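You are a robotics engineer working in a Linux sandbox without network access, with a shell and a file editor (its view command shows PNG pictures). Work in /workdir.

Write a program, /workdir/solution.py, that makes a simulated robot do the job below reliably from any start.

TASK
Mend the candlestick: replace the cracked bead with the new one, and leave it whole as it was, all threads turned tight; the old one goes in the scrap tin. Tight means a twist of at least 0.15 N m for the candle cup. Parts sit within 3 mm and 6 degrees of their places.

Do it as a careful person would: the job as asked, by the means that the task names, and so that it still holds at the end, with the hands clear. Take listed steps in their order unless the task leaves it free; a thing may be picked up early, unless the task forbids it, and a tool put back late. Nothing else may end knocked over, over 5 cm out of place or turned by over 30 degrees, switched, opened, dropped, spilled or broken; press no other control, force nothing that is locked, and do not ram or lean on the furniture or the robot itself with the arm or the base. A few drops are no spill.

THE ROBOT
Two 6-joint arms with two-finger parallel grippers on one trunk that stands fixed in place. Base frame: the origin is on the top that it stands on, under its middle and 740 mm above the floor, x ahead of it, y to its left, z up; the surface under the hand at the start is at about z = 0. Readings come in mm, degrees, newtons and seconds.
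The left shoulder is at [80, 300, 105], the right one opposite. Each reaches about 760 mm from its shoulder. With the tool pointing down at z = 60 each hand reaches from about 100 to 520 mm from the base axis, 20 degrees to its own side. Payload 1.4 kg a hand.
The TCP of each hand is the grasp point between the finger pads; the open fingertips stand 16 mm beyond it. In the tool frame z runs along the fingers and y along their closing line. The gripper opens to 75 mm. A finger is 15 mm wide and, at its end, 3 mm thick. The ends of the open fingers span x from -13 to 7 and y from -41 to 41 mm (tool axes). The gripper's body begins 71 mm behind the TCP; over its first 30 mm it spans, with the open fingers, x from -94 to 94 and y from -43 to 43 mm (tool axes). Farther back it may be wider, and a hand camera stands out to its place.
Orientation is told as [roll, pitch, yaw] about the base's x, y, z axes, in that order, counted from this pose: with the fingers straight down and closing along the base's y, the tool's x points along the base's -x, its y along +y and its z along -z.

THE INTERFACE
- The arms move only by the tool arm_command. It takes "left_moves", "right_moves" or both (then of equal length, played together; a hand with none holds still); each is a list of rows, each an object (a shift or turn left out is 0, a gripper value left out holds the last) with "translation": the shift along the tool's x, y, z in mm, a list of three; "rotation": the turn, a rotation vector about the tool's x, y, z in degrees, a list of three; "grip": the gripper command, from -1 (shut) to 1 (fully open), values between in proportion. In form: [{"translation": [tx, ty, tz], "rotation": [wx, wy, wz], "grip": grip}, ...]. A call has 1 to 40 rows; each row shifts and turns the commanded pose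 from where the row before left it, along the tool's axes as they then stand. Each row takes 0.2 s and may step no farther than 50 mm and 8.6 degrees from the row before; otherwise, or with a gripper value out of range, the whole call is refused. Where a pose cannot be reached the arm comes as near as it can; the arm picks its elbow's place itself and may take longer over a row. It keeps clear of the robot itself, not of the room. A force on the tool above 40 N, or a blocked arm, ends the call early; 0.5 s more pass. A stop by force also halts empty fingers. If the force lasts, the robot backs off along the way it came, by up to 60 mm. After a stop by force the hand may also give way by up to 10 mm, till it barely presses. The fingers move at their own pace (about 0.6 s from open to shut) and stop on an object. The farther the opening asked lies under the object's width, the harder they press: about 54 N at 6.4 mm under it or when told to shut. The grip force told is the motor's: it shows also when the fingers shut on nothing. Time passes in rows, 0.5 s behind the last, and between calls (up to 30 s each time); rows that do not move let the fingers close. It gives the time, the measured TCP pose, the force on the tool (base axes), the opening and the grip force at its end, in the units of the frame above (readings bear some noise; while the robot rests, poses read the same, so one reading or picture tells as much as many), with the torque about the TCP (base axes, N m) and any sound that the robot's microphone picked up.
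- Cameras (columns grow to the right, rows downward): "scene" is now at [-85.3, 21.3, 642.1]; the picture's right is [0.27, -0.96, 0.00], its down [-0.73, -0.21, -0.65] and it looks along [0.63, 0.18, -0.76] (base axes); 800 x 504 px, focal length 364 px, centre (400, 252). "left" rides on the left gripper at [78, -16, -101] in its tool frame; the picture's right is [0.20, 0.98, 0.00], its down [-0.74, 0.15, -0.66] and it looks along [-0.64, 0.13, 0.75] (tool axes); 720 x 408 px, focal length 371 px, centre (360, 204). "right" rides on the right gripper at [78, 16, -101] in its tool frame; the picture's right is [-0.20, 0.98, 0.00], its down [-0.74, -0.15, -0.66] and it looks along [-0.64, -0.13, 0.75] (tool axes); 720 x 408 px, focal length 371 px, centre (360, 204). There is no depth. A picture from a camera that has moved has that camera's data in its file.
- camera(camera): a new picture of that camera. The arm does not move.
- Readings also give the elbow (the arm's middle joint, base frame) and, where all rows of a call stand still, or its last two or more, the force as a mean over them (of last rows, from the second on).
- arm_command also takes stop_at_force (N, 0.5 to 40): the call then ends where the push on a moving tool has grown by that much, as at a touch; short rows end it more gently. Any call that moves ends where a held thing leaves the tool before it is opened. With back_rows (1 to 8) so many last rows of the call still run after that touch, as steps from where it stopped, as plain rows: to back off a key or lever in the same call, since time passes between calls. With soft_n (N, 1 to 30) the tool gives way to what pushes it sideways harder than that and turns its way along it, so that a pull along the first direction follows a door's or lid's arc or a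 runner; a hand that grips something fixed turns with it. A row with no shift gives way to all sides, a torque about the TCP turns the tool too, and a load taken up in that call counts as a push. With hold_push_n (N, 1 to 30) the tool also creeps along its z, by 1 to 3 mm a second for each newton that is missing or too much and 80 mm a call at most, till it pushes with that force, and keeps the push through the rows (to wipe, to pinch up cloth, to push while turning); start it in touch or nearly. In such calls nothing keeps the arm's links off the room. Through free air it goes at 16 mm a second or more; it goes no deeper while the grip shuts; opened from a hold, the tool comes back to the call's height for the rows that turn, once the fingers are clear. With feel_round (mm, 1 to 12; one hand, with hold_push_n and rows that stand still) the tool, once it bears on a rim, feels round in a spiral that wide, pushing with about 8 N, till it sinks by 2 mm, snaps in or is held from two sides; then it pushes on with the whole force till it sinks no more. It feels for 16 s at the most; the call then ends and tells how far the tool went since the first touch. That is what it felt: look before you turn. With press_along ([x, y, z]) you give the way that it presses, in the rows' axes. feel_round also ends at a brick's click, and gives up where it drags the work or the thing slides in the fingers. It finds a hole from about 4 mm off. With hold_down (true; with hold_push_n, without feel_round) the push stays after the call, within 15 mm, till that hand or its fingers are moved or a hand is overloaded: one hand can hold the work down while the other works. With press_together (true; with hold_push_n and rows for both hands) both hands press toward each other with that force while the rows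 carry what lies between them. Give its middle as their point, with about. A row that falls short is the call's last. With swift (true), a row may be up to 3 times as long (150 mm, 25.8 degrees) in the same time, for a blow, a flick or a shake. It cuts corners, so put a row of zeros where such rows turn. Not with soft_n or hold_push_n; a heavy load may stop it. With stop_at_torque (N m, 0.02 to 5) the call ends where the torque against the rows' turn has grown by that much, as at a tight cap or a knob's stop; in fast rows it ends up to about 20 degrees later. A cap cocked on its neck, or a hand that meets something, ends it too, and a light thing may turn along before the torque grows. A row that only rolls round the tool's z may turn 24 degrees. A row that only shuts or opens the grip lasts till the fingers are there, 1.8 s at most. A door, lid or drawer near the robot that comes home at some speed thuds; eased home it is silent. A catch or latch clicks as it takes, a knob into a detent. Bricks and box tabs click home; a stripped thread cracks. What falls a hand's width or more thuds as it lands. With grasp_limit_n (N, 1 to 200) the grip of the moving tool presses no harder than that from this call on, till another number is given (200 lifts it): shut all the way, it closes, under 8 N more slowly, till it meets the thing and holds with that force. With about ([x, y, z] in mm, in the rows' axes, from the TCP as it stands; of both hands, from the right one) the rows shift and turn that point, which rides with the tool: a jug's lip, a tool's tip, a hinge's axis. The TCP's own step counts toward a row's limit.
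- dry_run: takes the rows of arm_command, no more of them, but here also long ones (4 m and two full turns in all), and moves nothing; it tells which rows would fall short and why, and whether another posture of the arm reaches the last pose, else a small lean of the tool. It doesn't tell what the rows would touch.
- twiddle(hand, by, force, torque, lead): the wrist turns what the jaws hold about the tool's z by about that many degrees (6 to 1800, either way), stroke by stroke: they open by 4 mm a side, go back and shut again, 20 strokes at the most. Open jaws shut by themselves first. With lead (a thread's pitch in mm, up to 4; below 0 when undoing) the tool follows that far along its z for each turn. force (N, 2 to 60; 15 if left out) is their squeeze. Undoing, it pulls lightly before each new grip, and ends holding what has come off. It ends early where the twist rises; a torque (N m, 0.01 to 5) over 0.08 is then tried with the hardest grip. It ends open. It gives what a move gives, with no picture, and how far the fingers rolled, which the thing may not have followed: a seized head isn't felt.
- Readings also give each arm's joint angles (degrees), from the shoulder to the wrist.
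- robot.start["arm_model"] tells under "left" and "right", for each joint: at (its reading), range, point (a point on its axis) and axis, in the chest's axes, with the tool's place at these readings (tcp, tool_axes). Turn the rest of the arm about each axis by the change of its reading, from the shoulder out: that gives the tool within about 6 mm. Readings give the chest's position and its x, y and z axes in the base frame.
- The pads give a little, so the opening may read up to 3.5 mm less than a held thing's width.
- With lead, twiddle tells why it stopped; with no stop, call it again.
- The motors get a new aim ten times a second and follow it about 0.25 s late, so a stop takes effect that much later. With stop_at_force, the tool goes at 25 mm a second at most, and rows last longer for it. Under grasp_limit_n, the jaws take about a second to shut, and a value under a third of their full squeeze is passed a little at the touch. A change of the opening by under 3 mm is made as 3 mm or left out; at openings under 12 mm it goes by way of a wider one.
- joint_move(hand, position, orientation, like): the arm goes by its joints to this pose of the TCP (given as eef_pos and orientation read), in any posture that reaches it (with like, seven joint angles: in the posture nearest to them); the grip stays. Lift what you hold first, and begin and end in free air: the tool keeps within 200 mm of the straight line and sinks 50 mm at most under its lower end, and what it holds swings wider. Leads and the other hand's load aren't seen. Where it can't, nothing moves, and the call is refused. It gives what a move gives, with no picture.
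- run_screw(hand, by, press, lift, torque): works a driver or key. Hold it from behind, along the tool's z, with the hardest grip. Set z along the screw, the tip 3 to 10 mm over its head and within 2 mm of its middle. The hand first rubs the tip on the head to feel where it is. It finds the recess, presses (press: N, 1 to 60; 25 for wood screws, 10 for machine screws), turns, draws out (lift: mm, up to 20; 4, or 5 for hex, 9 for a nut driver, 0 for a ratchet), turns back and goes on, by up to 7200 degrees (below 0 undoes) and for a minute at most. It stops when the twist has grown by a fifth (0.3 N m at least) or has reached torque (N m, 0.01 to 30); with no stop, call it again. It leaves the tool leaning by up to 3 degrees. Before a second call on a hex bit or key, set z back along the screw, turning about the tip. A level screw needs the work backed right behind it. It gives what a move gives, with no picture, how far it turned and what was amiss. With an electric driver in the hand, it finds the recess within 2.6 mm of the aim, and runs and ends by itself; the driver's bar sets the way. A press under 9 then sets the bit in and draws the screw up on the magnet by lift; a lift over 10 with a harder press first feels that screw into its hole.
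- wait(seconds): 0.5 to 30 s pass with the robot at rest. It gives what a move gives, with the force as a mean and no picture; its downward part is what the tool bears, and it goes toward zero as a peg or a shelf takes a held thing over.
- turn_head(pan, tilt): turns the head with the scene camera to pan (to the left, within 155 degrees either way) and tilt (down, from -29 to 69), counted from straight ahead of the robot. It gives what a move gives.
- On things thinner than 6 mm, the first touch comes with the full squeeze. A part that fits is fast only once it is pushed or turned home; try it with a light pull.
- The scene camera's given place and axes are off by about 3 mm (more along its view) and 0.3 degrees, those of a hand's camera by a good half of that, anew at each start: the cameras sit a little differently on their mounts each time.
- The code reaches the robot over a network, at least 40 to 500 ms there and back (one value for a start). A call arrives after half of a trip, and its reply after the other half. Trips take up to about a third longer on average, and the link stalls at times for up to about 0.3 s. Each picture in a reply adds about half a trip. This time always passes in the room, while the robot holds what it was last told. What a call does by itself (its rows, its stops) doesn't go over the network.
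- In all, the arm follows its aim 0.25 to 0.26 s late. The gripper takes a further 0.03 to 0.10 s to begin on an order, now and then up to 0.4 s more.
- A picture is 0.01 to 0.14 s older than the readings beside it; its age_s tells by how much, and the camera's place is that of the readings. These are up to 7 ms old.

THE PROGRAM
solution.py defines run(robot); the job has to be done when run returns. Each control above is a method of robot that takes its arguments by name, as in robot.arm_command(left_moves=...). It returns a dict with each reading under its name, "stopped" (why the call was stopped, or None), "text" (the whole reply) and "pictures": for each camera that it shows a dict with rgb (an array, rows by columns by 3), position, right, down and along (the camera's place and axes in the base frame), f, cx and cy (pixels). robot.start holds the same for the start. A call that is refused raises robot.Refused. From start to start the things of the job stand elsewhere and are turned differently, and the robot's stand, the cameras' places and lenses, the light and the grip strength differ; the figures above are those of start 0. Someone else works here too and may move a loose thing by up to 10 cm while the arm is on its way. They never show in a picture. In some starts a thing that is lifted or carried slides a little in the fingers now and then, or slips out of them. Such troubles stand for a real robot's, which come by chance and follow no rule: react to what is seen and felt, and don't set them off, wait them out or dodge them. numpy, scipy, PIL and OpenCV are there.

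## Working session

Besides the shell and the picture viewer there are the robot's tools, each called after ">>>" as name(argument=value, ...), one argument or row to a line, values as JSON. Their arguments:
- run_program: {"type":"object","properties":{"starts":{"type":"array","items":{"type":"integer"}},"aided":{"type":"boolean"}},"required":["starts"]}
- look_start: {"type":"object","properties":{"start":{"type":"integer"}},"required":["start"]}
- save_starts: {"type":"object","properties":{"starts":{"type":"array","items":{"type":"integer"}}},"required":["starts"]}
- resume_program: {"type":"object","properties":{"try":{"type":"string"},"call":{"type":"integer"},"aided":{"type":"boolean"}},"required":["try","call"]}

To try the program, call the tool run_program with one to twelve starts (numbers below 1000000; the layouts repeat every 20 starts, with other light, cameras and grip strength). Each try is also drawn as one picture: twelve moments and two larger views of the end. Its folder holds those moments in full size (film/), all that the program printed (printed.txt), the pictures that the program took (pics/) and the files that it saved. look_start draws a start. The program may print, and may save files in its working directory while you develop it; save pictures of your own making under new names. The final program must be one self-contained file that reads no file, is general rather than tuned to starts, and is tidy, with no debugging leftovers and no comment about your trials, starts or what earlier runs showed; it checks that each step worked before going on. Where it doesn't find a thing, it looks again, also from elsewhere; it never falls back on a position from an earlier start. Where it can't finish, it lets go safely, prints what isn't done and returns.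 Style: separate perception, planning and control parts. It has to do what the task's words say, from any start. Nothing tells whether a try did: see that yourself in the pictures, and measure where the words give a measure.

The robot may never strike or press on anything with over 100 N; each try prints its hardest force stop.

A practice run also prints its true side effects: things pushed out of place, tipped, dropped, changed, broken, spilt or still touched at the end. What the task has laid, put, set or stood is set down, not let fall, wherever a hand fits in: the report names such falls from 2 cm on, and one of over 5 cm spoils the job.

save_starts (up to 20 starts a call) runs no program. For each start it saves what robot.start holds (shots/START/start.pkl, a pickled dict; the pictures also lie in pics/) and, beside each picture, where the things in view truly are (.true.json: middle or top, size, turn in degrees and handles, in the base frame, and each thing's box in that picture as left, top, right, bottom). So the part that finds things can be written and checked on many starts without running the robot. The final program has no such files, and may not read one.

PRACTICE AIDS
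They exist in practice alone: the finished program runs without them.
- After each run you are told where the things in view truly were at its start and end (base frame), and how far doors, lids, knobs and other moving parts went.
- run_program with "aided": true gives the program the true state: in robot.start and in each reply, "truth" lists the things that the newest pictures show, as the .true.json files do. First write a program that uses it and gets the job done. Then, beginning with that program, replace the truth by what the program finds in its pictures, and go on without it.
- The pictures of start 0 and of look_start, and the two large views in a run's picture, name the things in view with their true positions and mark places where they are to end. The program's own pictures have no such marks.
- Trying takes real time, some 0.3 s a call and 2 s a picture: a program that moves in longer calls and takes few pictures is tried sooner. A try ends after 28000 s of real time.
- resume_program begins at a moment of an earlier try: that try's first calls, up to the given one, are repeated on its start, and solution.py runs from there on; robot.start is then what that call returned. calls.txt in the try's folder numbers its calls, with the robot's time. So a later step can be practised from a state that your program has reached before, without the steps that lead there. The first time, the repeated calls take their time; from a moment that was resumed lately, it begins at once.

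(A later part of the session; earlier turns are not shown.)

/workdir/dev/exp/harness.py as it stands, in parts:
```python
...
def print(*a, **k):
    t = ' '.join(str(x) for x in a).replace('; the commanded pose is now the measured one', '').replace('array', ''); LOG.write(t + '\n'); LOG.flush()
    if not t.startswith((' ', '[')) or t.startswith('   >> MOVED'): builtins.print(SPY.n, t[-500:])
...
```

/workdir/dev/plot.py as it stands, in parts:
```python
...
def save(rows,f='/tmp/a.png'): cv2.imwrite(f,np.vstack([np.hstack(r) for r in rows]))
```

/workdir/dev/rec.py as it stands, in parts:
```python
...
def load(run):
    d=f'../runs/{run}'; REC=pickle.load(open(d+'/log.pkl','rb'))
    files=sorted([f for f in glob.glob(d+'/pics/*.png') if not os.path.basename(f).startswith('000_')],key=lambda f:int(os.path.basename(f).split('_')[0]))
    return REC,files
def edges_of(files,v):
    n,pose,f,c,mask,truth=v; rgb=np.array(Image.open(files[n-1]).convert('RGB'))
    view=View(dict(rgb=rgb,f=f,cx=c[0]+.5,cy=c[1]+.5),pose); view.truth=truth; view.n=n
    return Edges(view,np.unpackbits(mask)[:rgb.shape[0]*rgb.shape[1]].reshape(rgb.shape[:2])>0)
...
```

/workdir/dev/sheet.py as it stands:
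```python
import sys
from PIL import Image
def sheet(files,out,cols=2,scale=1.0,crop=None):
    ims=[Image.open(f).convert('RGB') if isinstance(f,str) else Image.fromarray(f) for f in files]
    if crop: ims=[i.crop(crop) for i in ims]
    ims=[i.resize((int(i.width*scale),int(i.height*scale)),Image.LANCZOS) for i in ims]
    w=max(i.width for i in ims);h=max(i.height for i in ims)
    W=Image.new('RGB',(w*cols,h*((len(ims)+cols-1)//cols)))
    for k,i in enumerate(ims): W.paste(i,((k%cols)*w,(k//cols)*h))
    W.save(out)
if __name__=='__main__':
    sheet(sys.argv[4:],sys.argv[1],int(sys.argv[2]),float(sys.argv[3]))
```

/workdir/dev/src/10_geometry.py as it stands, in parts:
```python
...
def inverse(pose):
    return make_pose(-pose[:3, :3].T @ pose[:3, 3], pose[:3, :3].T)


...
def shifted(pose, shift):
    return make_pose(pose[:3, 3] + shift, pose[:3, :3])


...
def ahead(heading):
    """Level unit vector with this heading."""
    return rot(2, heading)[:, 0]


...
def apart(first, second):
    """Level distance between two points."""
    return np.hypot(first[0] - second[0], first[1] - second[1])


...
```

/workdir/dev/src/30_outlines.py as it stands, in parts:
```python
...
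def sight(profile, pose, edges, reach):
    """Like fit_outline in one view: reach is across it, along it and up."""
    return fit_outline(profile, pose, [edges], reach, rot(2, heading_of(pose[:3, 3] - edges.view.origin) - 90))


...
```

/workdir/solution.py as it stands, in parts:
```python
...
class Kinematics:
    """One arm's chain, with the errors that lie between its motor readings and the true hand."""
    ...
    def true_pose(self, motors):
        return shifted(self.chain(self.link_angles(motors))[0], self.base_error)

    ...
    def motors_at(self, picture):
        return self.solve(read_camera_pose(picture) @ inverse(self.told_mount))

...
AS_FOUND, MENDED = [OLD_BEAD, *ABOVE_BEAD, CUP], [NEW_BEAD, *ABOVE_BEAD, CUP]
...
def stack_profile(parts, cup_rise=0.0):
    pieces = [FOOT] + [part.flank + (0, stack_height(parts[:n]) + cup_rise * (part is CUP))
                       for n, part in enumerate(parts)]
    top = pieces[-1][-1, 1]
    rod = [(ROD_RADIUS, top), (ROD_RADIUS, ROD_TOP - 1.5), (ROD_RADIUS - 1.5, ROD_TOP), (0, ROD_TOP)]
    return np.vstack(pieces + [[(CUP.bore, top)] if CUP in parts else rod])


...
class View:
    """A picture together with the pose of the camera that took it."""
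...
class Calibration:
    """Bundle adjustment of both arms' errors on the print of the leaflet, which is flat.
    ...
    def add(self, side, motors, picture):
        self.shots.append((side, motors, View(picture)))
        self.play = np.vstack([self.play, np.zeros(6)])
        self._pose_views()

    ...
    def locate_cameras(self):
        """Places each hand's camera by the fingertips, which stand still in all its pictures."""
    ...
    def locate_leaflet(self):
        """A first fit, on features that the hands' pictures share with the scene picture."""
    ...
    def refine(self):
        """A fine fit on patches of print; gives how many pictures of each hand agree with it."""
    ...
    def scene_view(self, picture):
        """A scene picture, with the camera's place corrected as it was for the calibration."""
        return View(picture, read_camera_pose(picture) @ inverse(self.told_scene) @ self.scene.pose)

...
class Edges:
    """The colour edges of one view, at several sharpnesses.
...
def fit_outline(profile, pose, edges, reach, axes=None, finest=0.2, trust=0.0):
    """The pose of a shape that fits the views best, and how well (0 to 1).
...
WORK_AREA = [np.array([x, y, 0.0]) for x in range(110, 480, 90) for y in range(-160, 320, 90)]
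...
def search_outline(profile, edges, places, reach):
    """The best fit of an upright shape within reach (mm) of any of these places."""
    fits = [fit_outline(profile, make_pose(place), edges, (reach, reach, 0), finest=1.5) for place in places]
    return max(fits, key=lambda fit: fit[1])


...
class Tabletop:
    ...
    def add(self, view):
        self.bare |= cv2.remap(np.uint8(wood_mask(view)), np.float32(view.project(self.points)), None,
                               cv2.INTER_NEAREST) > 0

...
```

View /workdir/runs/061_start104/film.png

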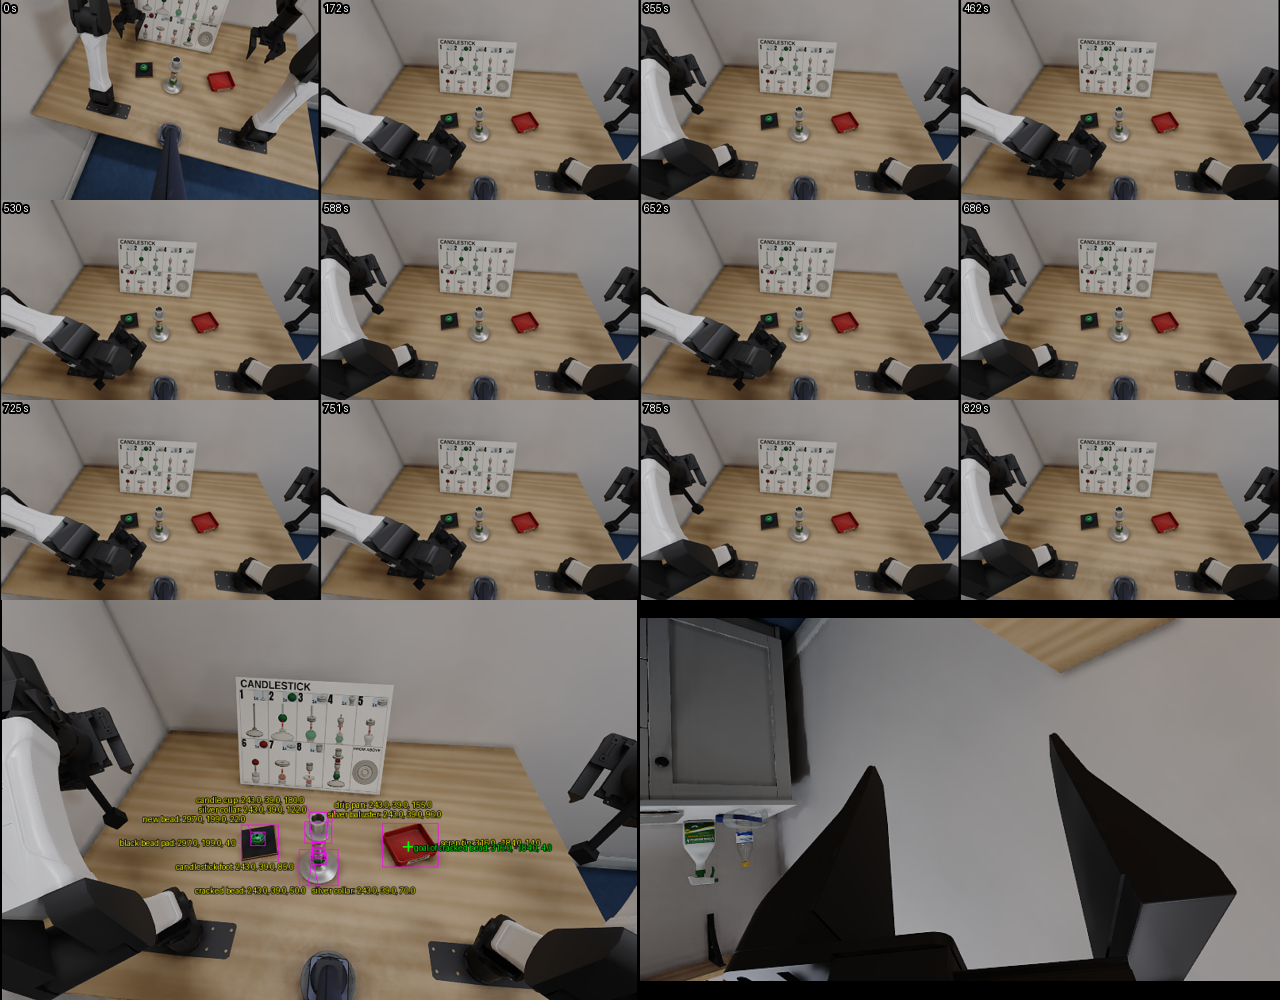

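```bash
cd /workdir/dev; cat replay.py | head -60; cat /workdir/runs/061_start104/pics/065_left.json; echo; cat /workdir/runs/061_start104/pics/000_left.json
```

```text
"""Replays the close looks of logged searches with the present code."""
from rec import *
import re,lib,collections
PARTS = {p.name: p for p in AS_FOUND + [NEW_BEAD]}
TRUE = {'lower collar': 'silver collar', 'upper collar': 'silver collar', 'baluster': 'silver baluster', 'red bead': 'jasper bead'}
def _rich(x):
    if isinstance(x, tuple) and x[:1] == ('PART',): return PARTS[x[1]]
    if isinstance(x, tuple) and x[:1] == ('BOX',): return Box(**x[1])
    if isinstance(x, list): return [_rich(v) for v in x]
    if isinstance(x, dict): return {_rich(k): _rich(v) for k, v in x.items()}
    return x
def collect():
  cases=[]
  for d in sorted(glob.glob('../runs/04[4-9]*')+glob.glob('../runs/05*')):
    run=os.path.basename(d)
    if not os.path.exists(d+'/log.pkl'): continue
    REC,files=load(run)
    off=np.median([apply(f['pose'],[0,0,85])-f['truth']['centre'] for f in REC['fits'] if f['who'] in('locate_stick','confirm_stick') and f['truth']] or [[0,0,0]],axis=0)
    first={}
    for f in REC['fits']:
        if f['who'].startswith('lying'): first.setdefault(f['views'][0][0],f)
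    call=None; seen=set()
    for l in open(d+'/log.txt'):
        m=re.match(r'\[(\d+) \d+s\] (\w+) ?(.*)',l)
        if m: call=(int(m[1]),m[3].strip(),m[2]) if m[2] in('find_on_table','take_from_table') else None
        m=re.match(r'   lying .*#\[(\d+)',l)
        if m and call and int(m[1]) not in seen and int(m[1]) in first:
            n=int(m[1]); seen.add(n); f=first[n]; ks=[k for k in REC['states'] if k<=call[0]]
            if not ks or call[1] not in PARTS: continue
            part=PARTS[call[1]]; place=part.middle(f['guess']); st=REC['states'][max(ks)]
            key=(call[2],part.name,tuple((place[:2]/8).round()),len(f['views']))
            if key in seen: continue
            seen.add(key); cases.append(dict(run=run,how=call[2],part=part.name,place=place,views=f['views'],files=[files[v[0]-1] for v in f['views']],lay=st['lay'],T=st['T'],off=off))
  pickle.dump(cases,open('/tmp/cases.pkl','wb')); print(len(cases),collections.Counter(c['how'] for c in cases))
def setup(c):
    S=Scout.__new__(Scout); S.leads=[]; S.layout=Layout(LEAFLET_ABOUT,Tabletop(),[],{}); vars(S.layout).update(_rich(c['lay'])); vars(S.layout.tabletop).update(c['T'])
    edges=[edges_of({v[0]-1:f},v) for v,f in zip(c['views'],c['files'])]; S._look_at=lambda *a,**k:edges
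    return S,edges
def judge(c,part,pose,S):
    ts={(t['name'],tuple(t['centre'])):t for v in c['views'] for t in v[5] if 'centre' in t and t['name']==TRUE.get(part.name,part.name) and t['centre'][2]<38}.values()
    ts=[t for t in ts if not any(o is not part and o.flank is part.flank and apart(o.middle(p),t['centre']+c['off'])<12 for o,p in S.layout.loose.items())]
    t=min(ts,key=lambda t:apart(c['place'],t['centre']+c['off']),default=None); d=t and apart(c['place'],t['centre']+c['off'])
    if pose is None: return ('MISS' if t and d<45 else 'none'),(d and round(d),t and t['tilt'])
    if not t: return 'FALSE',part.middle(pose).round()
    err=np.linalg.norm(part.middle(pose)-c['off']-t['centre']); dt=abs(tilt_of(pose)-t['tilt'])
    if 'collar' in part.name or 'bead' in part.name: dt=min(dt,abs(180-tilt_of(pose)-t['tilt']))
    return ('ok' if err<8 and dt<13 else 'POOR' if err<20 else 'FALSE'),(round(err,1),round(tilt_of(pose)),t['tilt'])
_lk=lib.likeness
def _noted(part,*a):
    r=_lk(part,*a); lib.NOTE[:]=[round(max([r]+lib.NOTE),2)] if part.name==CUR[0] else lib.NOTE; return r
lib.likeness=_noted; CUR=[None]
def one(k,c):
    lib.NOTE[:]=[]; CUR[0]=c['part']
    S,edges=setup(c); part=PARTS[c['part']]; t0=time.time()
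    if c['how']=='find_on_table': S.layout.loose.pop(part,None); S._finds_near(part,at_height(c['place'],12))
    else:
        try: S.locate_part(part)
        except Trouble: pass
    res=judge(c,part,S.layout.loose.get(part),S)
    print(k,res[0],c['run'],c['how'][:4],part.name.replace(' ','_'),[v[0] for v in c['views']],res[1],*map(float,lib.NOTE),round(time.time()-t0),flush=True)
{"position": [176.4, 296.1, 200.0], "right": [0.9722, 0.2338, -0.0114], "down": [0.0449, -0.1382, 0.9893], "along": [0.2298, -0.9624, -0.1449], "f": 370.6, "cx": 360.0, "cy": 204.0, "age_s": 0.034}
{"position": [320.6, 279.9, 206.5], "right": [-0.2034, 0.979, -0.0024], "down": [0.7462, 0.1567, 0.647], "along": [0.6338, 0.1298, -0.7625], "f": 370.6, "cx": 360.0, "cy": 204.0, "age_s": 0.038}
```

View /workdir/runs/061_start104/pics/065_left.png

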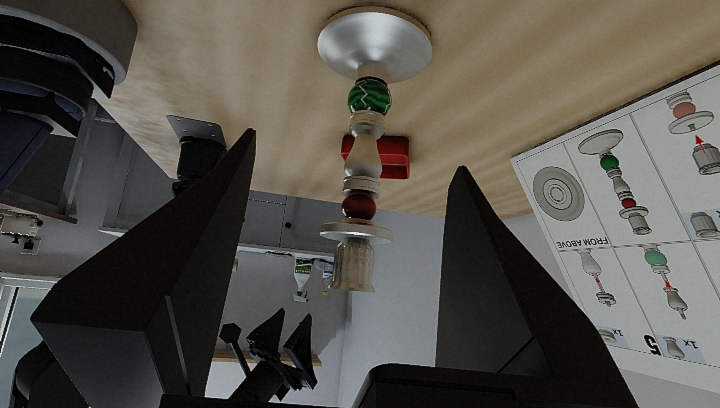

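>>> save_starts(
  starts=[104],
)

```text
shots/104: start.pkl, pics/000_scene.true.json, pics/000_right.true.json, pics/000_left.true.json
```

```bash
cd /workdir/dev; cat lib.py | head -20; cat rec.py; cat > t80.py <<'E'
import sys,glob,json,pickle,os
sys.path.insert(0,'/workdir')
from PIL import Image
from solution import *
np.set_printoptions(suppress=True,linewidth=200,precision=1)
run=sys.argv[1]; st=pickle.load(open('/workdir/shots/104/start.pkl','rb'))
def pic(f):
    d=json.load(open(f[:-4]+'.json')); d['rgb']=np.array(Image.open(f).convert('RGB')); return d
fs=sorted(glob.glob(f'/workdir/runs/{run}/pics/*.png'))
for s in ('left','right'): st['pictures'][s]=pic(f'/workdir/runs/{run}/pics/000_{s}.png')
fs=[f for f in fs if '/000_' not in f]
arms={s:Kinematics(s,st) for s in('left','right')}
C=Calibration(arms,pic(fs[0]))
for f in fs[1:21]:
    s=f[:-4].split('_')[-1]; p=pic(f); C.add(s,arms[s].motors_at(p),p)
C.locate_cameras(); print(C.locate_leaflet(), C.errors, C.leaflet[:3,3]); print(C.refine(),C.errors); print(C.refine(),C.errors,C.scene_error,C.leaflet[:3,3])
prof=stack_profile(AS_FOUND)
def ed(v): return Edges(v,np.zeros(v.rgb.shape[:2],bool))
v=C.scene_view(pic(fs[21])); P,sc=search_outline(prof,[ed(v)],WORK_AREA,45); print('scene',P[:3,3],sc)
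es=[]
for f in fs[24:26]:
    s=f[:-4].split('_')[-1]; p=pic(f); es.append(ed(View(p,arms[s].true_pose(arms[s].motors_at(p))@arms[s].mount)))
for reach in((15,15,16),(30,30,30),(50,50,50)):
    Q,sc=fit_outline(prof,P,es,reach); print(reach,Q[:3,3],sc)
for e in es:
    Q,sc=fit_outline(prof,P,[e],(30,30,30)); print(Q[:3,3],sc)
E
python t80.py 061_start104
```

```text
import glob,os
_d=os.path.dirname(os.path.abspath(__file__))
exec(compile(''.join(open(f).read() for f in sorted(glob.glob(_d+'/src/*.py'))),'solution_src','exec'))
import pickle,time,sys
np.set_printoptions(suppress=True,linewidth=200,precision=2)
NOTE=[]
from lib import *
from sheet import sheet
from PIL import Image
def load(run):
    d=f'../runs/{run}'; REC=pickle.load(open(d+'/log.pkl','rb'))
    files=sorted([f for f in glob.glob(d+'/pics/*.png') if not os.path.basename(f).startswith('000_')],key=lambda f:int(os.path.basename(f).split('_')[0]))
    return REC,files
def edges_of(files,v):
    n,pose,f,c,mask,truth=v; rgb=np.array(Image.open(files[n-1]).convert('RGB'))
    view=View(dict(rgb=rgb,f=f,cx=c[0]+.5,cy=c[1]+.5),pose); view.truth=truth; view.n=n
    return Edges(view,np.unpackbits(mask)[:rgb.shape[0]*rgb.shape[1]].reshape(rgb.shape[:2])>0)
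def overlay(e,shapes,crop=None,zoom=1):
    im=e.view.rgb.copy(); im[e.hidden]=(im[e.hidden]*0.8+[0,0,40]).astype(np.uint8)
    im=cv2.resize(im,None,fx=zoom,fy=zoom,interpolation=cv2.INTER_CUBIC)
    for prof,P,col in shapes:
        pts,_=outline(prof,apply(inverse(P),e.view.origin),2.0)
        for p in (e.view.project(apply(P,pts))+.5)*zoom-.5:
            if np.abs(p).max()<5000: cv2.circle(im,tuple(int(round(x)) for x in p),0 if zoom<2 else 1,col,-1)
    if crop:
        c,w,h=crop; x,y=(e.view.project(c)*zoom).astype(int); im=cv2.copyMakeBorder(im,999,999,999,999,cv2.BORDER_CONSTANT)[y+999-h*zoom//2:y+999+h*zoom//2,x+999-w*zoom//2:x+999+w*zoom//2].copy()
    cv2.putText(im,str(e.view.n),(3,14),0,.5,(255,255,0)); return im
True {'left': array([-0.1,  0.6,  0.7,  5.7, -0.1,  0.8, 17.7, -1.4, -4.2, -0.6, -0.5, -0.6, -0.3, -0. ,  0.3]), 'right': array([ 0.2, -0.1, -0.1, -1.6,  0.3,  2. , -9.6, -1.8, -2.7, -0. ,  0.2,  0.1,  0.2, -0. ,  0. ])} [562.2  89.  132.7]
{'left': np.int64(10), 'right': np.int64(10)} {'left': array([-0.1,  0.5,  0.7,  5.8, -0.1,  0.8, 16.5, -2.1, -6.6, -0.4, -0.9, -0.6, -0.4, -0. ,  0.2]), 'right': array([  0.2,  -0.1,  -0.1,  -1.6,   0.2,   2. , -10.3,  -1.8,  -3.1,  -0.1,   0. ,  -0.1,   0.3,  -0. ,  -0. ])}
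{'left': np.int64(10), 'right': np.int64(10)} {'left': array([-0.1,  0.5,  0.7,  5.8, -0.1,  0.8, 16.4, -2.3, -6.6, -0.4, -0.9, -0.6, -0.4, -0. ,  0.2]), 'right': array([  0.2,  -0.1,  -0.2,  -1.5,   0.2,   2. , -10.3,  -1.9,  -3.1,  -0.1,   0. ,  -0.1,   0.3,  -0. ,  -0. ])} [-0.2 -0.7 -1.2 -0.9 -0.1 -0. ] [561.9  89.  132.9]
scene [231.5  36.5   0. ] 0.40533487197083184
(15, 15, 16) [232.   38.6  -4.3] 0.21277018708733428
(30, 30, 30) [232.   38.8  -4.3] 0.21283512240187355
(50, 50, 50) [230.8  38.8  -1.2] 0.21358976782092837
[233.3  31.4  -8.1] 0.3234130382201256
[240.1  32.4  -3.9] 0.33722119159689645
```

```bash
cd /workdir/runs; grep -h "{'left'" 059*/log.txt 060*/log.txt 05[0-6]*/log.txt | sed "s/  */ /g" | cut -c1-260; grep -h "locate_stick" 059*/log.txt | awk '{print $4}' | sort | uniq -c | tr '\n' ';'; for r in 061_start10{0,1,2,3,5}; do :; done
```

```text
 {'left': ([-0.3, 0.3, 0. , 2.6, -0.4, -2. , 3.1, -1.4, -3.9, 0. , -0.7, -0.4, -0. , 0.2, 0.2]), 'right': ([ -0.4, 0.4, -0.3, -1.7, -2.1, -2.9, -12.3, 0.5, 0.6, 0.6, -1. , -0.1, 0.1, -0.1, -0.4])} [539.8 96.9 137.6]
 {'left': ([ 0.4, -0.4, 0.3, 3.1, -1.7, 3.3, 8.5, 4. , -0.8, -0.1, -0.7, -0.7, -0.1, -0.1, -0.1]), 'right': ([ 0.1, -0. , 0.3, -0.3, 2.1, -1.6, -9.4, 1.9, 3.6, -0.3, -0.2, -0.1, -0.1, -0.1, 0. ])} [577.1 22.7 137.3]
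 {'left': ([-0.7, 0.4, -0.4, 3. , -1.7, 0.3, 2.4, -0.7, -7.4, -0.8, -0.9, -0.4, 0. , -0.1, 0.3]), 'right': ([-0.6, 0.7, -0.1, 1.9, -2.4, -3.4, 1. , -1.5, -3.3, -0.2, -0.2, 0.2, -0.1, -0.2, -0.1])} [535.8 -68.9 125. ]
 {'left': ([ 0.4, 0.2, 0.5, 1.1, 1.8, -0.4, 0.5, -2.8, -5.4, 0.4, -0.7, -0.8, -0.1, -0. , -0.1]), 'right': ([ 0.4, 0.4, 0.4, 1.8, 1.4, -4.5, 2.4, 5.3, -5.1, 0.2, -0.4, -0.3, -0.1, 0. , -0.1])} [494.6 10. 127.4]
 {'left': ([-0.8, 0.4, 0. , 3.8, -2.1, -1.8, 5.7, -2.4, -1.3, -0.4, -0.3, 0.1, 0. , -0.2, -0. ]), 'right': ([-0.1, -0.1, -0. , 1. , 0.2, 3.2, -4.3, -0.5, 0.9, -0.1, 0.3, 0.5, 0.3, -0.1, -0. ])} [507.3 190.2 137.3]
 {'left': ([ 0.3, 0.4, 0.1, 2.3, 0.5, 1.5, -1.9, 3.2, 1.1, -0. , 0.1, 0.1, -0.1, -0.1, -0.1]), 'right': ([-0.2, 0.5, -0. , 0.8, -0.5, 1.3, -8.3, 0.4, 1.6, 0.5, 0.2, 0.1, -0. , 0.1, -0.1])} [469.2 73.8 140. ]
 {'left': ([-0.1, -0.4, 0.2, 1.5, -0.2, 1.5, -2.2, -3.2, -1.9, 0.3, 0.1, 0.2, 0.1, 0. , -0.1]), 'right': ([-0.1, -0.1, 0.8, 4.4, -0.1, 2.9, 11. , -4.4, 0.7, 0.4, -0.3, -0.1, -0.4, 0. , -0.1])} [516. 110.6 141.5]
 {'left': ([-0.3, -0.1, 0.2, -1.3, 0. , 2. , -8.2, 0.6, -0.2, -0.4, -0.7, -1. , 0.3, -0.1, 0.1]), 'right': ([ 0.1, 0.2, 0.7, -2.2, -0. , 1.8, -8.3, 0.6, 2.8, 0.1, -0.7, 0.3, -0.2, -0.2, -0.2])} [506.2 -44.2 144.6]
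 {'left': ([ 0.2, 0.2, -0.6, 0.7, 0.6, 3.7, -7.7, 2.5, 1.4, 0.1, -0.5, -0.6, -0. , 0. , 0. ]), 'right': ([ 0.5, 0. , -0.2, 3.7, 1.3, -0.7, 8.2, 4.1, -2.6, 0. , -0.7, -0.6, -0. , -0.2, -0.2])} [489.1 120.1 147.9]
 {'left': ([ 0.1, 0.5, 0.8, 1.4, -0.2, 2.9, -1.7, -3.4, -2.7, -0. , -0.2, -0.2, -0.3, -0.2, -0.2]), 'right': ([ 0.2, 0.5, 0.2, 0.7, 1.1, 2.9, -7. , -6.4, -1.5, 0.2, -0.2, 0.4, 0. , 0.1, 0.1])} [527.8 174.7 130. ]
 {'left': ([ 0.4, -0.1, 0.2, -1.1, 1. , -1. , -11.2, -4.2, 1. , -0.5, -0.9, -0.7, -0.2, -0.2, 0.1]), 'right': ([-0.5, -0.1, -0.1, 1.4, -1.2, -2. , -4.3, -1.4, -1.8, -0.4, -0.1, 0.3, -0. , -0.1, 0.1])} [457.4 172.2 160. ]
 {'left': ([-0.3, -0.4, 0.3, 3.1, -1.7, 3.2, 5.9, 7.8, -2. , -0.4, -0.1, -0.5, 0.2, -0.1, 0.1]), 'right': ([ 0.9, 0.1, -0.1, -0. , 2.1, -1.4, -4. , 4.4, 1.3, 0.1, 0.1, 0.2, -0.1, -0.1, -0.1])} [578.2 36.4 133.4]
 {'left': ([ -0.1, 0.4, 0. , -0.5, 0.1, 0.8, -10. , 3.1, -0.8, -0.3, -0.3, -0.5, 0.3, -0.2, -0. ]), 'right': ([ 0.1, 0.5, 0.4, 2.1, -0.1, -2.6, 1. , 3.5, -1.3, -0. , -0.5, 0.2, -0.2, -0.1, -0.1])} [574.8 36.2 135.1]
 {'left': ([-0.6, 0.3, -0. , 1. , -0.9, -0.7, -7.6, -2.4, 0.4, 0.1, -0.6, -0.6, 0.1, -0. , -0. ]), 'right': ([ 0.2, 0.7, -0.2, -1. , -0.1, 0.6, -14.3, -3.2, 3.5, 0.4, -0.7, -0.2, 0. , 0.1, -0.2])} [573. 35.3 143.3]
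 {'left': ([ 0.4, 0.2, 0.2, 0.7, 0.8, -1. , -5.2, -3.2, -3.3, -0.4, -0.3, -0.5, 0. , -0.1, 0.2]), 'right': ([ 0.1, 0.8, -0.1, 0.6, 0.8, -1.5, -9.8, 1.3, -2.3, -0.1, 0.1, 0.4, -0.1, 0. , 0.1])} [548.4 70.4 143. ]
 {'left': ([ 0.3, -0.4, 0.7, 2.3, 1.1, 4.9, 7.5, 1.7, -6.3, -0.5, -0.7, -0.8, 0. , -0.1, 0.1]), 'right': ([ 0.6, 0.1, 0. , -0.1, 1.9, -3.1, -3.7, 5.5, -4.2, -0.4, -0. , 0.3, -0.2, -0. , 0.2])} [580.7 106.4 138.7]
 {'left': ([ 0.3, -0.3, 0.3, -3.2, 0.8, -4.1, -20.8, -2.1, 4.9, -0.1, -0.3, -0.3, 0. , -0.2, -0.1]), 'right': ([ 1. , 0. , 0.4, -0.2, 2.8, -1.1, -10.5, 3.8, 2.4, 0.1, 0.2, 0.3, -0.2, 0.2, 0.1])} [582.6 66. 136.8]
 {'left': ([-0.9, -0.2, 0.4, -0.3, -2.5, -2.7, -2.8, -1.1, -4.5, 0.1, -0.6, -0.2, 0.1, 0.1, 0.1]), 'right': ([-0.3, 0. , 0.4, -0.6, -1.6, -1.8, -2.1, -2.2, -2.8, 0.5, -0.5, -0.2, -0. , 0.1, -0.2])} [498.4 0.6 133.9]
 {'left': ([ 0. , 0.7, 0.2, 6.1, 0. , 0.9, 11.4, 2.9, -6. , -0.5, -0.4, -0.3, -0.2, -0.1, 0.1]), 'right': ([ 0.3, -0. , -0.2, -1.6, 0.2, 2. , -14.9, 2. , -1.2, -0.4, 0.3, 0.3, 0.4, -0.2, 0.1])} [558.9 95. 132.8]
 {'left': ([-0.7, 0.6, -0.7, 3.2, -1.7, -0.1, -3.7, -1.8, -5.7, 0.2, -0.1, 0.3, 0.3, 0.1, 0. ]), 'right': ([-0.5, 0.7, -0. , 1.9, -2.4, -3.2, -5.4, -3. , -1. , 0.7, -0.2, 0.2, 0.1, 0.1, -0.2])} [529.1 -52.2 133. ]
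 {'left': ([-0.1, 0.3, 0.1, -0.5, 0.1, 0.7, -5.2, -0.9, -1.4, -0. , -0.7, -1.1, 0.1, -0.1, -0. ]), 'right': ([ 0.1, 0.7, -0.1, 2.4, -0.1, -2.7, 5.3, 0.3, -3.1, 0.1, -1.4, -0.1, -0.4, 0.1, -0. ])} [578.8 42. 133.9]
 {'left': ([-0.2, 0.3, -0.2, 1.2, -0.9, -0.9, -1.9, -2.1, -2.8, -0.3, -0.2, -0.1, 0. , 0.1, 0.2]), 'right': ([ -0.1, 0.7, -0.3, -0.9, -0.1, 0.8, -11.9, -2.8, 0. , 0.6, -0.5, -0.2, -0.1, 0.1, -0.2])} [578. 27.9 142.9]
 {'left': ([-0. , 0.4, -0. , 0.8, 0.9, -1.1, -8.7, -4.4, -5.3, -0.3, -0.1, -0.3, -0. , -0. , 0.1]), 'right': ([ 0.4, 0.7, 0.1, 0.4, 0.7, -1.5, -8.6, -0.7, -3.3, 0.4, 0.1, 0.5, 0. , -0. , -0.2])} [548.5 75.3 140.6]
 {'left': ([ 0.2, -0.2, 0.3, 2.5, 1. , 4.8, -1.3, 1.5, -4.1, -0.4, 0.2, 0.3, 0. , -0. , 0.1]), 'right': ([ 0.6, 0.2, 0.2, -0.3, 1.9, -2.6, -11.3, 4.2, 0.6, 0.5, -0.2, 0.6, -0. , -0. , -0.3])} [570.7 104.7 135.2]
 {'left': ([ 0.5, 0.3, -0.7, 0.8, 0.6, 3.8, -6.9, 2.6, 1. , -0.2, -0.1, -0.1, 0. , 0.1, 0.2]), 'right': ([ 0.2, 0.1, -0.2, 3.7, 1.3, -0.7, 5.5, 3.1, -2.5, 0.2, -0.3, 0. , 0. , 0.1, -0. ])} [486.3 118.7 140. ]
 {'left': ([ 0.4, -0.3, 0.1, -3. , 0.8, -4.4, -18.3, -5.3, 2.7, 0.5, -0.2, -0.4, 0.1, 0.1, -0.1]), 'right': ([ 0.9, 0.1, 0.1, 0.1, 2.8, -0.5, -8. , 2.8, 0.6, 0.6, 0.1, 0.5, -0.2, 0. , -0.3])} [584.8 66.3 137.3]
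 {'left': ([-1. , -0.2, 0.4, -0.3, -2.6, -2.7, -5.4, -0.2, -0.1, -0.4, -0.7, -0.6, 0.1, -0.2, 0. ]), 'right': ([-0.2, -0. , 0.4, -0.6, -1.6, -1.7, -4.3, -0.7, 1.3, -0.1, -0.4, 0.3, -0. , -0.1, -0.1])} [497.4 6.9 144.1]
 {'left': ([-0.3, 0.5, 0.8, 1.4, -0.2, 3.1, -6.8, 2.2, 0.4, -0.8, -0.6, -0.5, -0.2, -0.3, 0.1]), 'right': ([ 0.6, 0.5, 0.1, 0.8, 1.2, 2.7, -8. , -0.6, 0.8, -0.4, -0.1, 0.1, 0.1, -0.1, 0.2])} [524.6 175.9 135.9]
 {'left': ([ 0. , -0.2, 0.2, -1. , 1.1, -0.9, -7.7, -4.8, -1.9, 0.1, -0.3, -0.5, 0.1, 0.2, 0.1]), 'right': ([-0.1, -0.1, -0.2, 1.5, -1.3, -1.9, 3.9, -1.7, -4.9, 0.4, -0.6, -0.1, 0.1, 0.1, -0.1])} [457. 182.8 146.7]
 {'left': ([ 0. , 0.7, 0.2, 6.1, -0. , 0.6, 16.5, 0.9, 0.6, -0.3, -1. , -1.1, -0.1, -0.2, -0. ]), 'right': ([ 0.2, -0. , -0.4, -1.4, 0.2, 1.7, -10.1, 0.6, 4.4, -0.5, -0.1, -0.1, 0.1, -0.1, 0.1])} [561.3 93. 139.9]
 {'left': ([ 1.3, 0.1, 1.4, 0. , 3.5, -1.8, -5.2, -1.9, 3.5, -0. , -0.8, -0.9, -0. , -0.1, -0. ]), 'right': ([-0.2, 0.2, 0.4, 2.6, -0.8, -2.2, 0. , 1.8, -3.4, -0.8, -0. , -0.1, -0. , 0. , 0.3])} [510.2 170.8 134.5]
 {'left': ([ 0.9, 0.3, -0.5, -2.5, 1.4, -2.4, -10.8, -3.1, -1.9, -0.4, -0.6, -0.4, -0.1, -0.2, 0.1]), 'right': ([-0.2, -0.3, -0.1, -1.3, 0. , -3.9, -5.8, 1.3, -3.3, 0.1, 0.3, 0.4, 0.2, 0. , -0. ])} [567. 85. 141.1]
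      2 0.23;      2 0.25;      1 0.26;      4 0.27;      5 0.28;      3 0.29;      9 0.30;      5 0.31;      4 0.32;      1 0.33;      1 0.34;      3 0.35;      2 0.36;      2 0.37;      1 0.38;      1 0.39;      1 0.40;      2 0.41;      2 0.42;      1 0.43;      1 0.44;      1 0.45;     22 at;
```

```bash
cd /workdir/dev; cat >> t80.py <<'E'
from sheet import sheet
ims=[np.array(Image.open(f).convert('RGB')) for f in fs[1:21]]
Image.fromarray(np.vstack([np.hstack([cv2.resize(i,(480,272)) for i in ims[k:k+4]]) for k in range(0,20,4)])).save('/tmp/cal104.png')
print(C.play.round(2)); print({s:(inverse(a.told_mount)@C.mounts[s])[:3,3] for s,a in arms.items()})
print([pic(f)['age_s'] for f in fs[1:26]])
E
python t80.py 061_start104 | tail -24
```

```text
[233.3  31.4  -8.1] 0.3234130382201256
[240.1  32.4  -3.9] 0.33722119159689645
[[-0.1  0.   0.  -0.   0.1  0.1]
 [-0.1 -0.  -0.   0.  -0.   0. ]
 [-0.1  0.  -0.  -0.   0.1  0. ]
 [-0.1 -0.   0.   0.  -0.2  0.1]
 [ 0.1 -0.  -0.  -0.  -0.1 -0.1]
 [-0.1 -0.  -0.   0.   0.2 -0. ]
 [-0.  -0.  -0.  -0.   0.1  0. ]
 [ 0.   0.   0.  -0.   0.  -0. ]
 [ 0.2  0.   0.   0.  -0.2 -0.1]
 [ 0.   0.   0.   0.   0.  -0.1]
 [ 0.  -0.   0.   0.   0.1 -0. ]
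 [-0.  -0.  -0.  -0.   0.1 -0. ]
 [-0.1 -0.   0.  -0.   0.1 -0. ]
 [ 0.   0.   0.   0.   0.1 -0. ]
 [ 0.   0.  -0.  -0.  -0.   0. ]
 [ 0.   0.   0.   0.  -0.2  0. ]
 [-0.  -0.  -0.   0.  -0.1  0.1]
 [-0.   0.   0.   0.   0.  -0. ]
 [-0.  -0.  -0.   0.   0.1  0. ]
 [ 0.1 -0.   0.   0.  -0.1 -0. ]]
{'left': array([1. , 0.9, 2.3]), 'right': array([-0.5,  1.4, -2.7])}
[0.036, 0.049, 0.024, 0.043, 0.052, 0.047, 0.026, 0.046, 0.035, 0.028, 0.043, 0.03, 0.027, 0.051, 0.047, 0.032, 0.041, 0.048, 0.048, 0.033, 0.025, 0.024, 0.046, 0.034, 0.024]
```

```bash
cd /workdir/runs; python - <<'P'
import glob,re,collections,numpy as np
D=collections.defaultdict(list)
for f in sorted(glob.glob('0[45]*/log.txt')+glob.glob('060*/log.txt')):
    for l in open(f):
        m=re.match(r'   (\w+) #\[([\d, ]+)\] ([-\d.]+) at \[(.*?)\] d \[(.*?)\] (?:\| (.*?) err \[(.*?)\])?',l)
        if m and m[7]:
            D[m[1]].append((float(m[3]),np.array(m[7].split(),float),f.split('/')[0],m[2],m[6]))
for who,rows in D.items():
    off={r:np.median([x[1] for x in D['locate_stick']+D['confirm_stick'] if x[2]==r] or [[0,0,0]],axis=0) for r in {x[2] for x in rows}}
    err=np.array([np.linalg.norm((x[1]-off[x[2]])[:2]) for x in rows]); sc=np.array([x[0] for x in rows])
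    good=err<12
    print(who,len(rows),'good',good.sum(),np.percentile(sc[good],[0,0.2,1,5,25,50,90]).round(2),'bad',sorted(zip(sc[~good].tolist(),err[~good].round().tolist()))[::max(1,(~good).sum()//14)])
    print('    low:',[(x[0],x[2][4:],x[3],x[4][:8]) for x,g in sorted(zip(rows,good),key=lambda z:z[0][0]) if g][:10])
P
```

```text
locate_stick 837 good 836 [0.23 0.23 0.25 0.27 0.31 0.35 0.45] bad [(0.04, 112.0)]
    low: [(0.23, 'start70', '25, 26', 'candlest'), (0.23, 'start70', '28, 29', 'candlest'), (0.23, 'start84', '25, 26', 'candlest'), (0.23, 'start84', '128, 129', 'candlest'), (0.23, 'start84', '132, 133', 'candlest'), (0.24, 'start84', '28, 29', 'candlest'), (0.25, 'start24', '25, 26', 'candlest'), (0.25, 'start31', '25, 26', 'candlest'), (0.25, 'start31', '111, 112', 'candlest'), (0.25, 'start44', '25, 26', 'candlest')]
confirm_stick 1160 good 1158 [0.2  0.26 0.27 0.3  0.34 0.36 0.4 ] bad [(0.21, 15.0), (0.26, 15.0)]
    low: [(0.2, 'start47', '151', 'candlest'), (0.25, 'start43', '130', 'candlest'), (0.26, 'start45', '32', 'candlest'), (0.26, 'start49', '84', 'candlest'), (0.27, 'start23', '106', 'candlest'), (0.27, 'start29', '32', 'candlest'), (0.27, 'start45', '185', 'candlest'), (0.27, 'start48', '52', 'candlest'), (0.27, 'start48', '142', 'candlest'), (0.27, 'start53', '47', 'candlest')]
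confirm_part 1225 good 1179 [0.14 0.17 0.2  0.31 0.42 0.5  0.6 ] bad [(0.04, 64.0), (0.07, 50.0), (0.08, 59.0), (0.09, 95.0), (0.1, 28.0), (0.11, 52.0), (0.13, 24.0), (0.13, 37.0), (0.14, 37.0), (0.19, 34.0), (0.23, 18.0), (0.3, 13.0), (0.36, 16.0), (0.4, 15.0), (0.42, 13.0), (0.46, 12.0)]
    low: [(0.14, 'start51', '60', 'silver b'), (0.16, 'start51', '323', 'silver b'), (0.17, 'start53', '63', 'silver c'), (0.18, 'start51', '313', 'silver b'), (0.18, 'start51', '401', 'silver b'), (0.18, 'start53', '56', 'silver c'), (0.18, 'start53', '140', 'silver c'), (0.18, 'start53', '147', 'silver c'), (0.18, 'start53', '219', 'silver c'), (0.19, 'start53', '212', 'silver c')]
locate_part 667 good 231 [0.1  0.13 0.17 0.23 0.48 0.54 0.69] bad [(0.0, 152.0), (0.04, 18.0), (0.05, 23.0), (0.05, 508.0), (0.07, 499.0), (0.08, 261.0), (0.09, 133.0), (0.1, 176.0), (0.11, 212.0), (0.12, 123.0), (0.14, 121.0), (0.16, 72.0), (0.18, 63.0), (0.23, 13.0), (0.33, 234.0)]
    low: [(0.1, 'start36', '129', 'candle c'), (0.16, 'start36', '252', 'candle c'), (0.17, 'start36', '437', 'candle c'), (0.17, 'start36', '483', 'candle c'), (0.18, 'start36', '531', 'candle c'), (0.21, 'start35', '65', 'cracked '), (0.21, 'start35', '81', 'cracked '), (0.21, 'start36', '298', 'candle c'), (0.22, 'start35', '129', 'cracked '), (0.22, 'start36', '391', 'candle c')]
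find_rod 1914 good 1914 [0.12 0.29 0.31 0.35 0.42 0.47 0.56] bad []
    low: [(0.12, 'start47', '157', 'candlest'), (0.21, 'start47', '158', 'candlest'), (0.26, 'start40', '121', 'candlest'), (0.28, 'start60', '118', 'candlest'), (0.29, 'start35', '164', 'candlest'), (0.29, 'start36', '137', 'candlest'), (0.29, 'start77', '89', 'candlest'), (0.3, 'start24', '53', 'candlest'), (0.3, 'start44', '56', 'candlest'), (0.3, 'start35', '162', 'candlest')]
measure_hold 77 good 77 [0.13 0.13 0.14 0.21 0.3  0.36 0.7 ] bad []
    low: [(0.13, 'start30', '72', 'silver b'), (0.14, 'start24', '67', 'silver b'), (0.19, 'start24', '61', 'silver c'), (0.21, 'start24', '68', 'silver b'), (0.21, 'start30', '91', 'drip pan'), (0.21, 'start30', '92', 'drip pan'), (0.22, 'start24', '75', 'silver c'), (0.23, 'start24', '96', 'candle c'), (0.24, 'start30', '71', 'silver b'), (0.26, 'start24', '74', 'silver c')]
find_in_jaws 1830 good 1828 [0.   0.09 0.13 0.2  0.28 0.35 0.72] bad [(0.3, 12.0), (0.33, 12.0)]
    low: [(0.0, 'start44', '113', 'candle c'), (0.08, 'start32', '76', 'silver b'), (0.08, 'start52', '113', 'silver b'), (0.09, 'start36', '217', 'candle c'), (0.09, 'start36', '223', 'candle c'), (0.09, 'start44', '123', 'candle c'), (0.1, 'start37', '71', 'silver b'), (0.11, 'start41', '72', 'silver b'), (0.11, 'start55', '83', 'silver b'), (0.11, 'start57', '72', 'silver b')]
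```

```bash
cd /workdir/dev; nproc; cat > t81.py <<'E'
from rec import *
import multiprocessing as mp
cv2.setNumThreads(1)
def job(run):
    try: REC,files=load(run)
    except Exception: return []
    fits=[f for f in REC['fits'] if f['who']=='locate_stick' and f['truth'] and f['score']>0.15]
    rng=np.random.default_rng(1); out=[]
    for f in sorted(fits,key=lambda f:f['score'])[:2]+fits[-1:]:
        edges=[edges_of(files,v) for v in f['views']]
        for d in (0,26,45):
            guess=shifted(f['pose'],d*ahead(rng.uniform(0,360)))
            P,sc=fit_outline(f['profile'],guess,edges,(15,15,5))
            own=[sight(f['profile'],P,e,(2,12,4))[1] for e in edges]
            out.append((run,len(edges),d,apart(P[:3,3],f['pose'][:3,3]),sc,min(own),np.mean(own)))
    return out
runs=[os.path.basename(d) for d in sorted(glob.glob('../runs/05[0-9]*')+glob.glob('../runs/060*')) if os.path.exists(d+'/log.pkl')][-44:]
with mp.Pool(os.cpu_count()) as p: R=[r for o in p.map(job,runs,1) for r in o]
for n in (1,2):
  for name,sel in (('good',lambda r:r[3]<3),('bad',lambda r:r[3]>8)):
    A=np.array([r[4:] for r in R if r[1]==n and sel(r)])
    if len(A): print(n,name,len(A),'\n',np.percentile(A,[0,2,10,50,90,98,100],axis=0).T)
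E
time timeout 400 python t81.py
```

```text
2
1 good 21 
 [[0.29 0.29 0.29 0.36 0.43 0.44 0.45]
 [0.29 0.29 0.29 0.36 0.43 0.44 0.45]
 [0.29 0.29 0.29 0.36 0.43 0.44 0.45]]
1 bad 39 
 [[0.03 0.03 0.04 0.07 0.26 0.33 0.34]
 [0.03 0.04 0.04 0.08 0.39 0.42 0.43]
 [0.03 0.04 0.04 0.08 0.39 0.42 0.43]]
2 good 78 
 [[0.23 0.23 0.25 0.31 0.33 0.42 0.46]
 [0.21 0.27 0.32 0.35 0.41 0.43 0.43]
 [0.3  0.33 0.35 0.39 0.42 0.47 0.48]]
2 bad 143 
 [[0.02 0.03 0.04 0.06 0.19 0.22 0.23]
 [0.   0.02 0.04 0.06 0.14 0.19 0.28]
 [0.04 0.04 0.05 0.1  0.27 0.31 0.35]]
real	5m47.435s
user	8m59.505s
sys	2m6.692s
```

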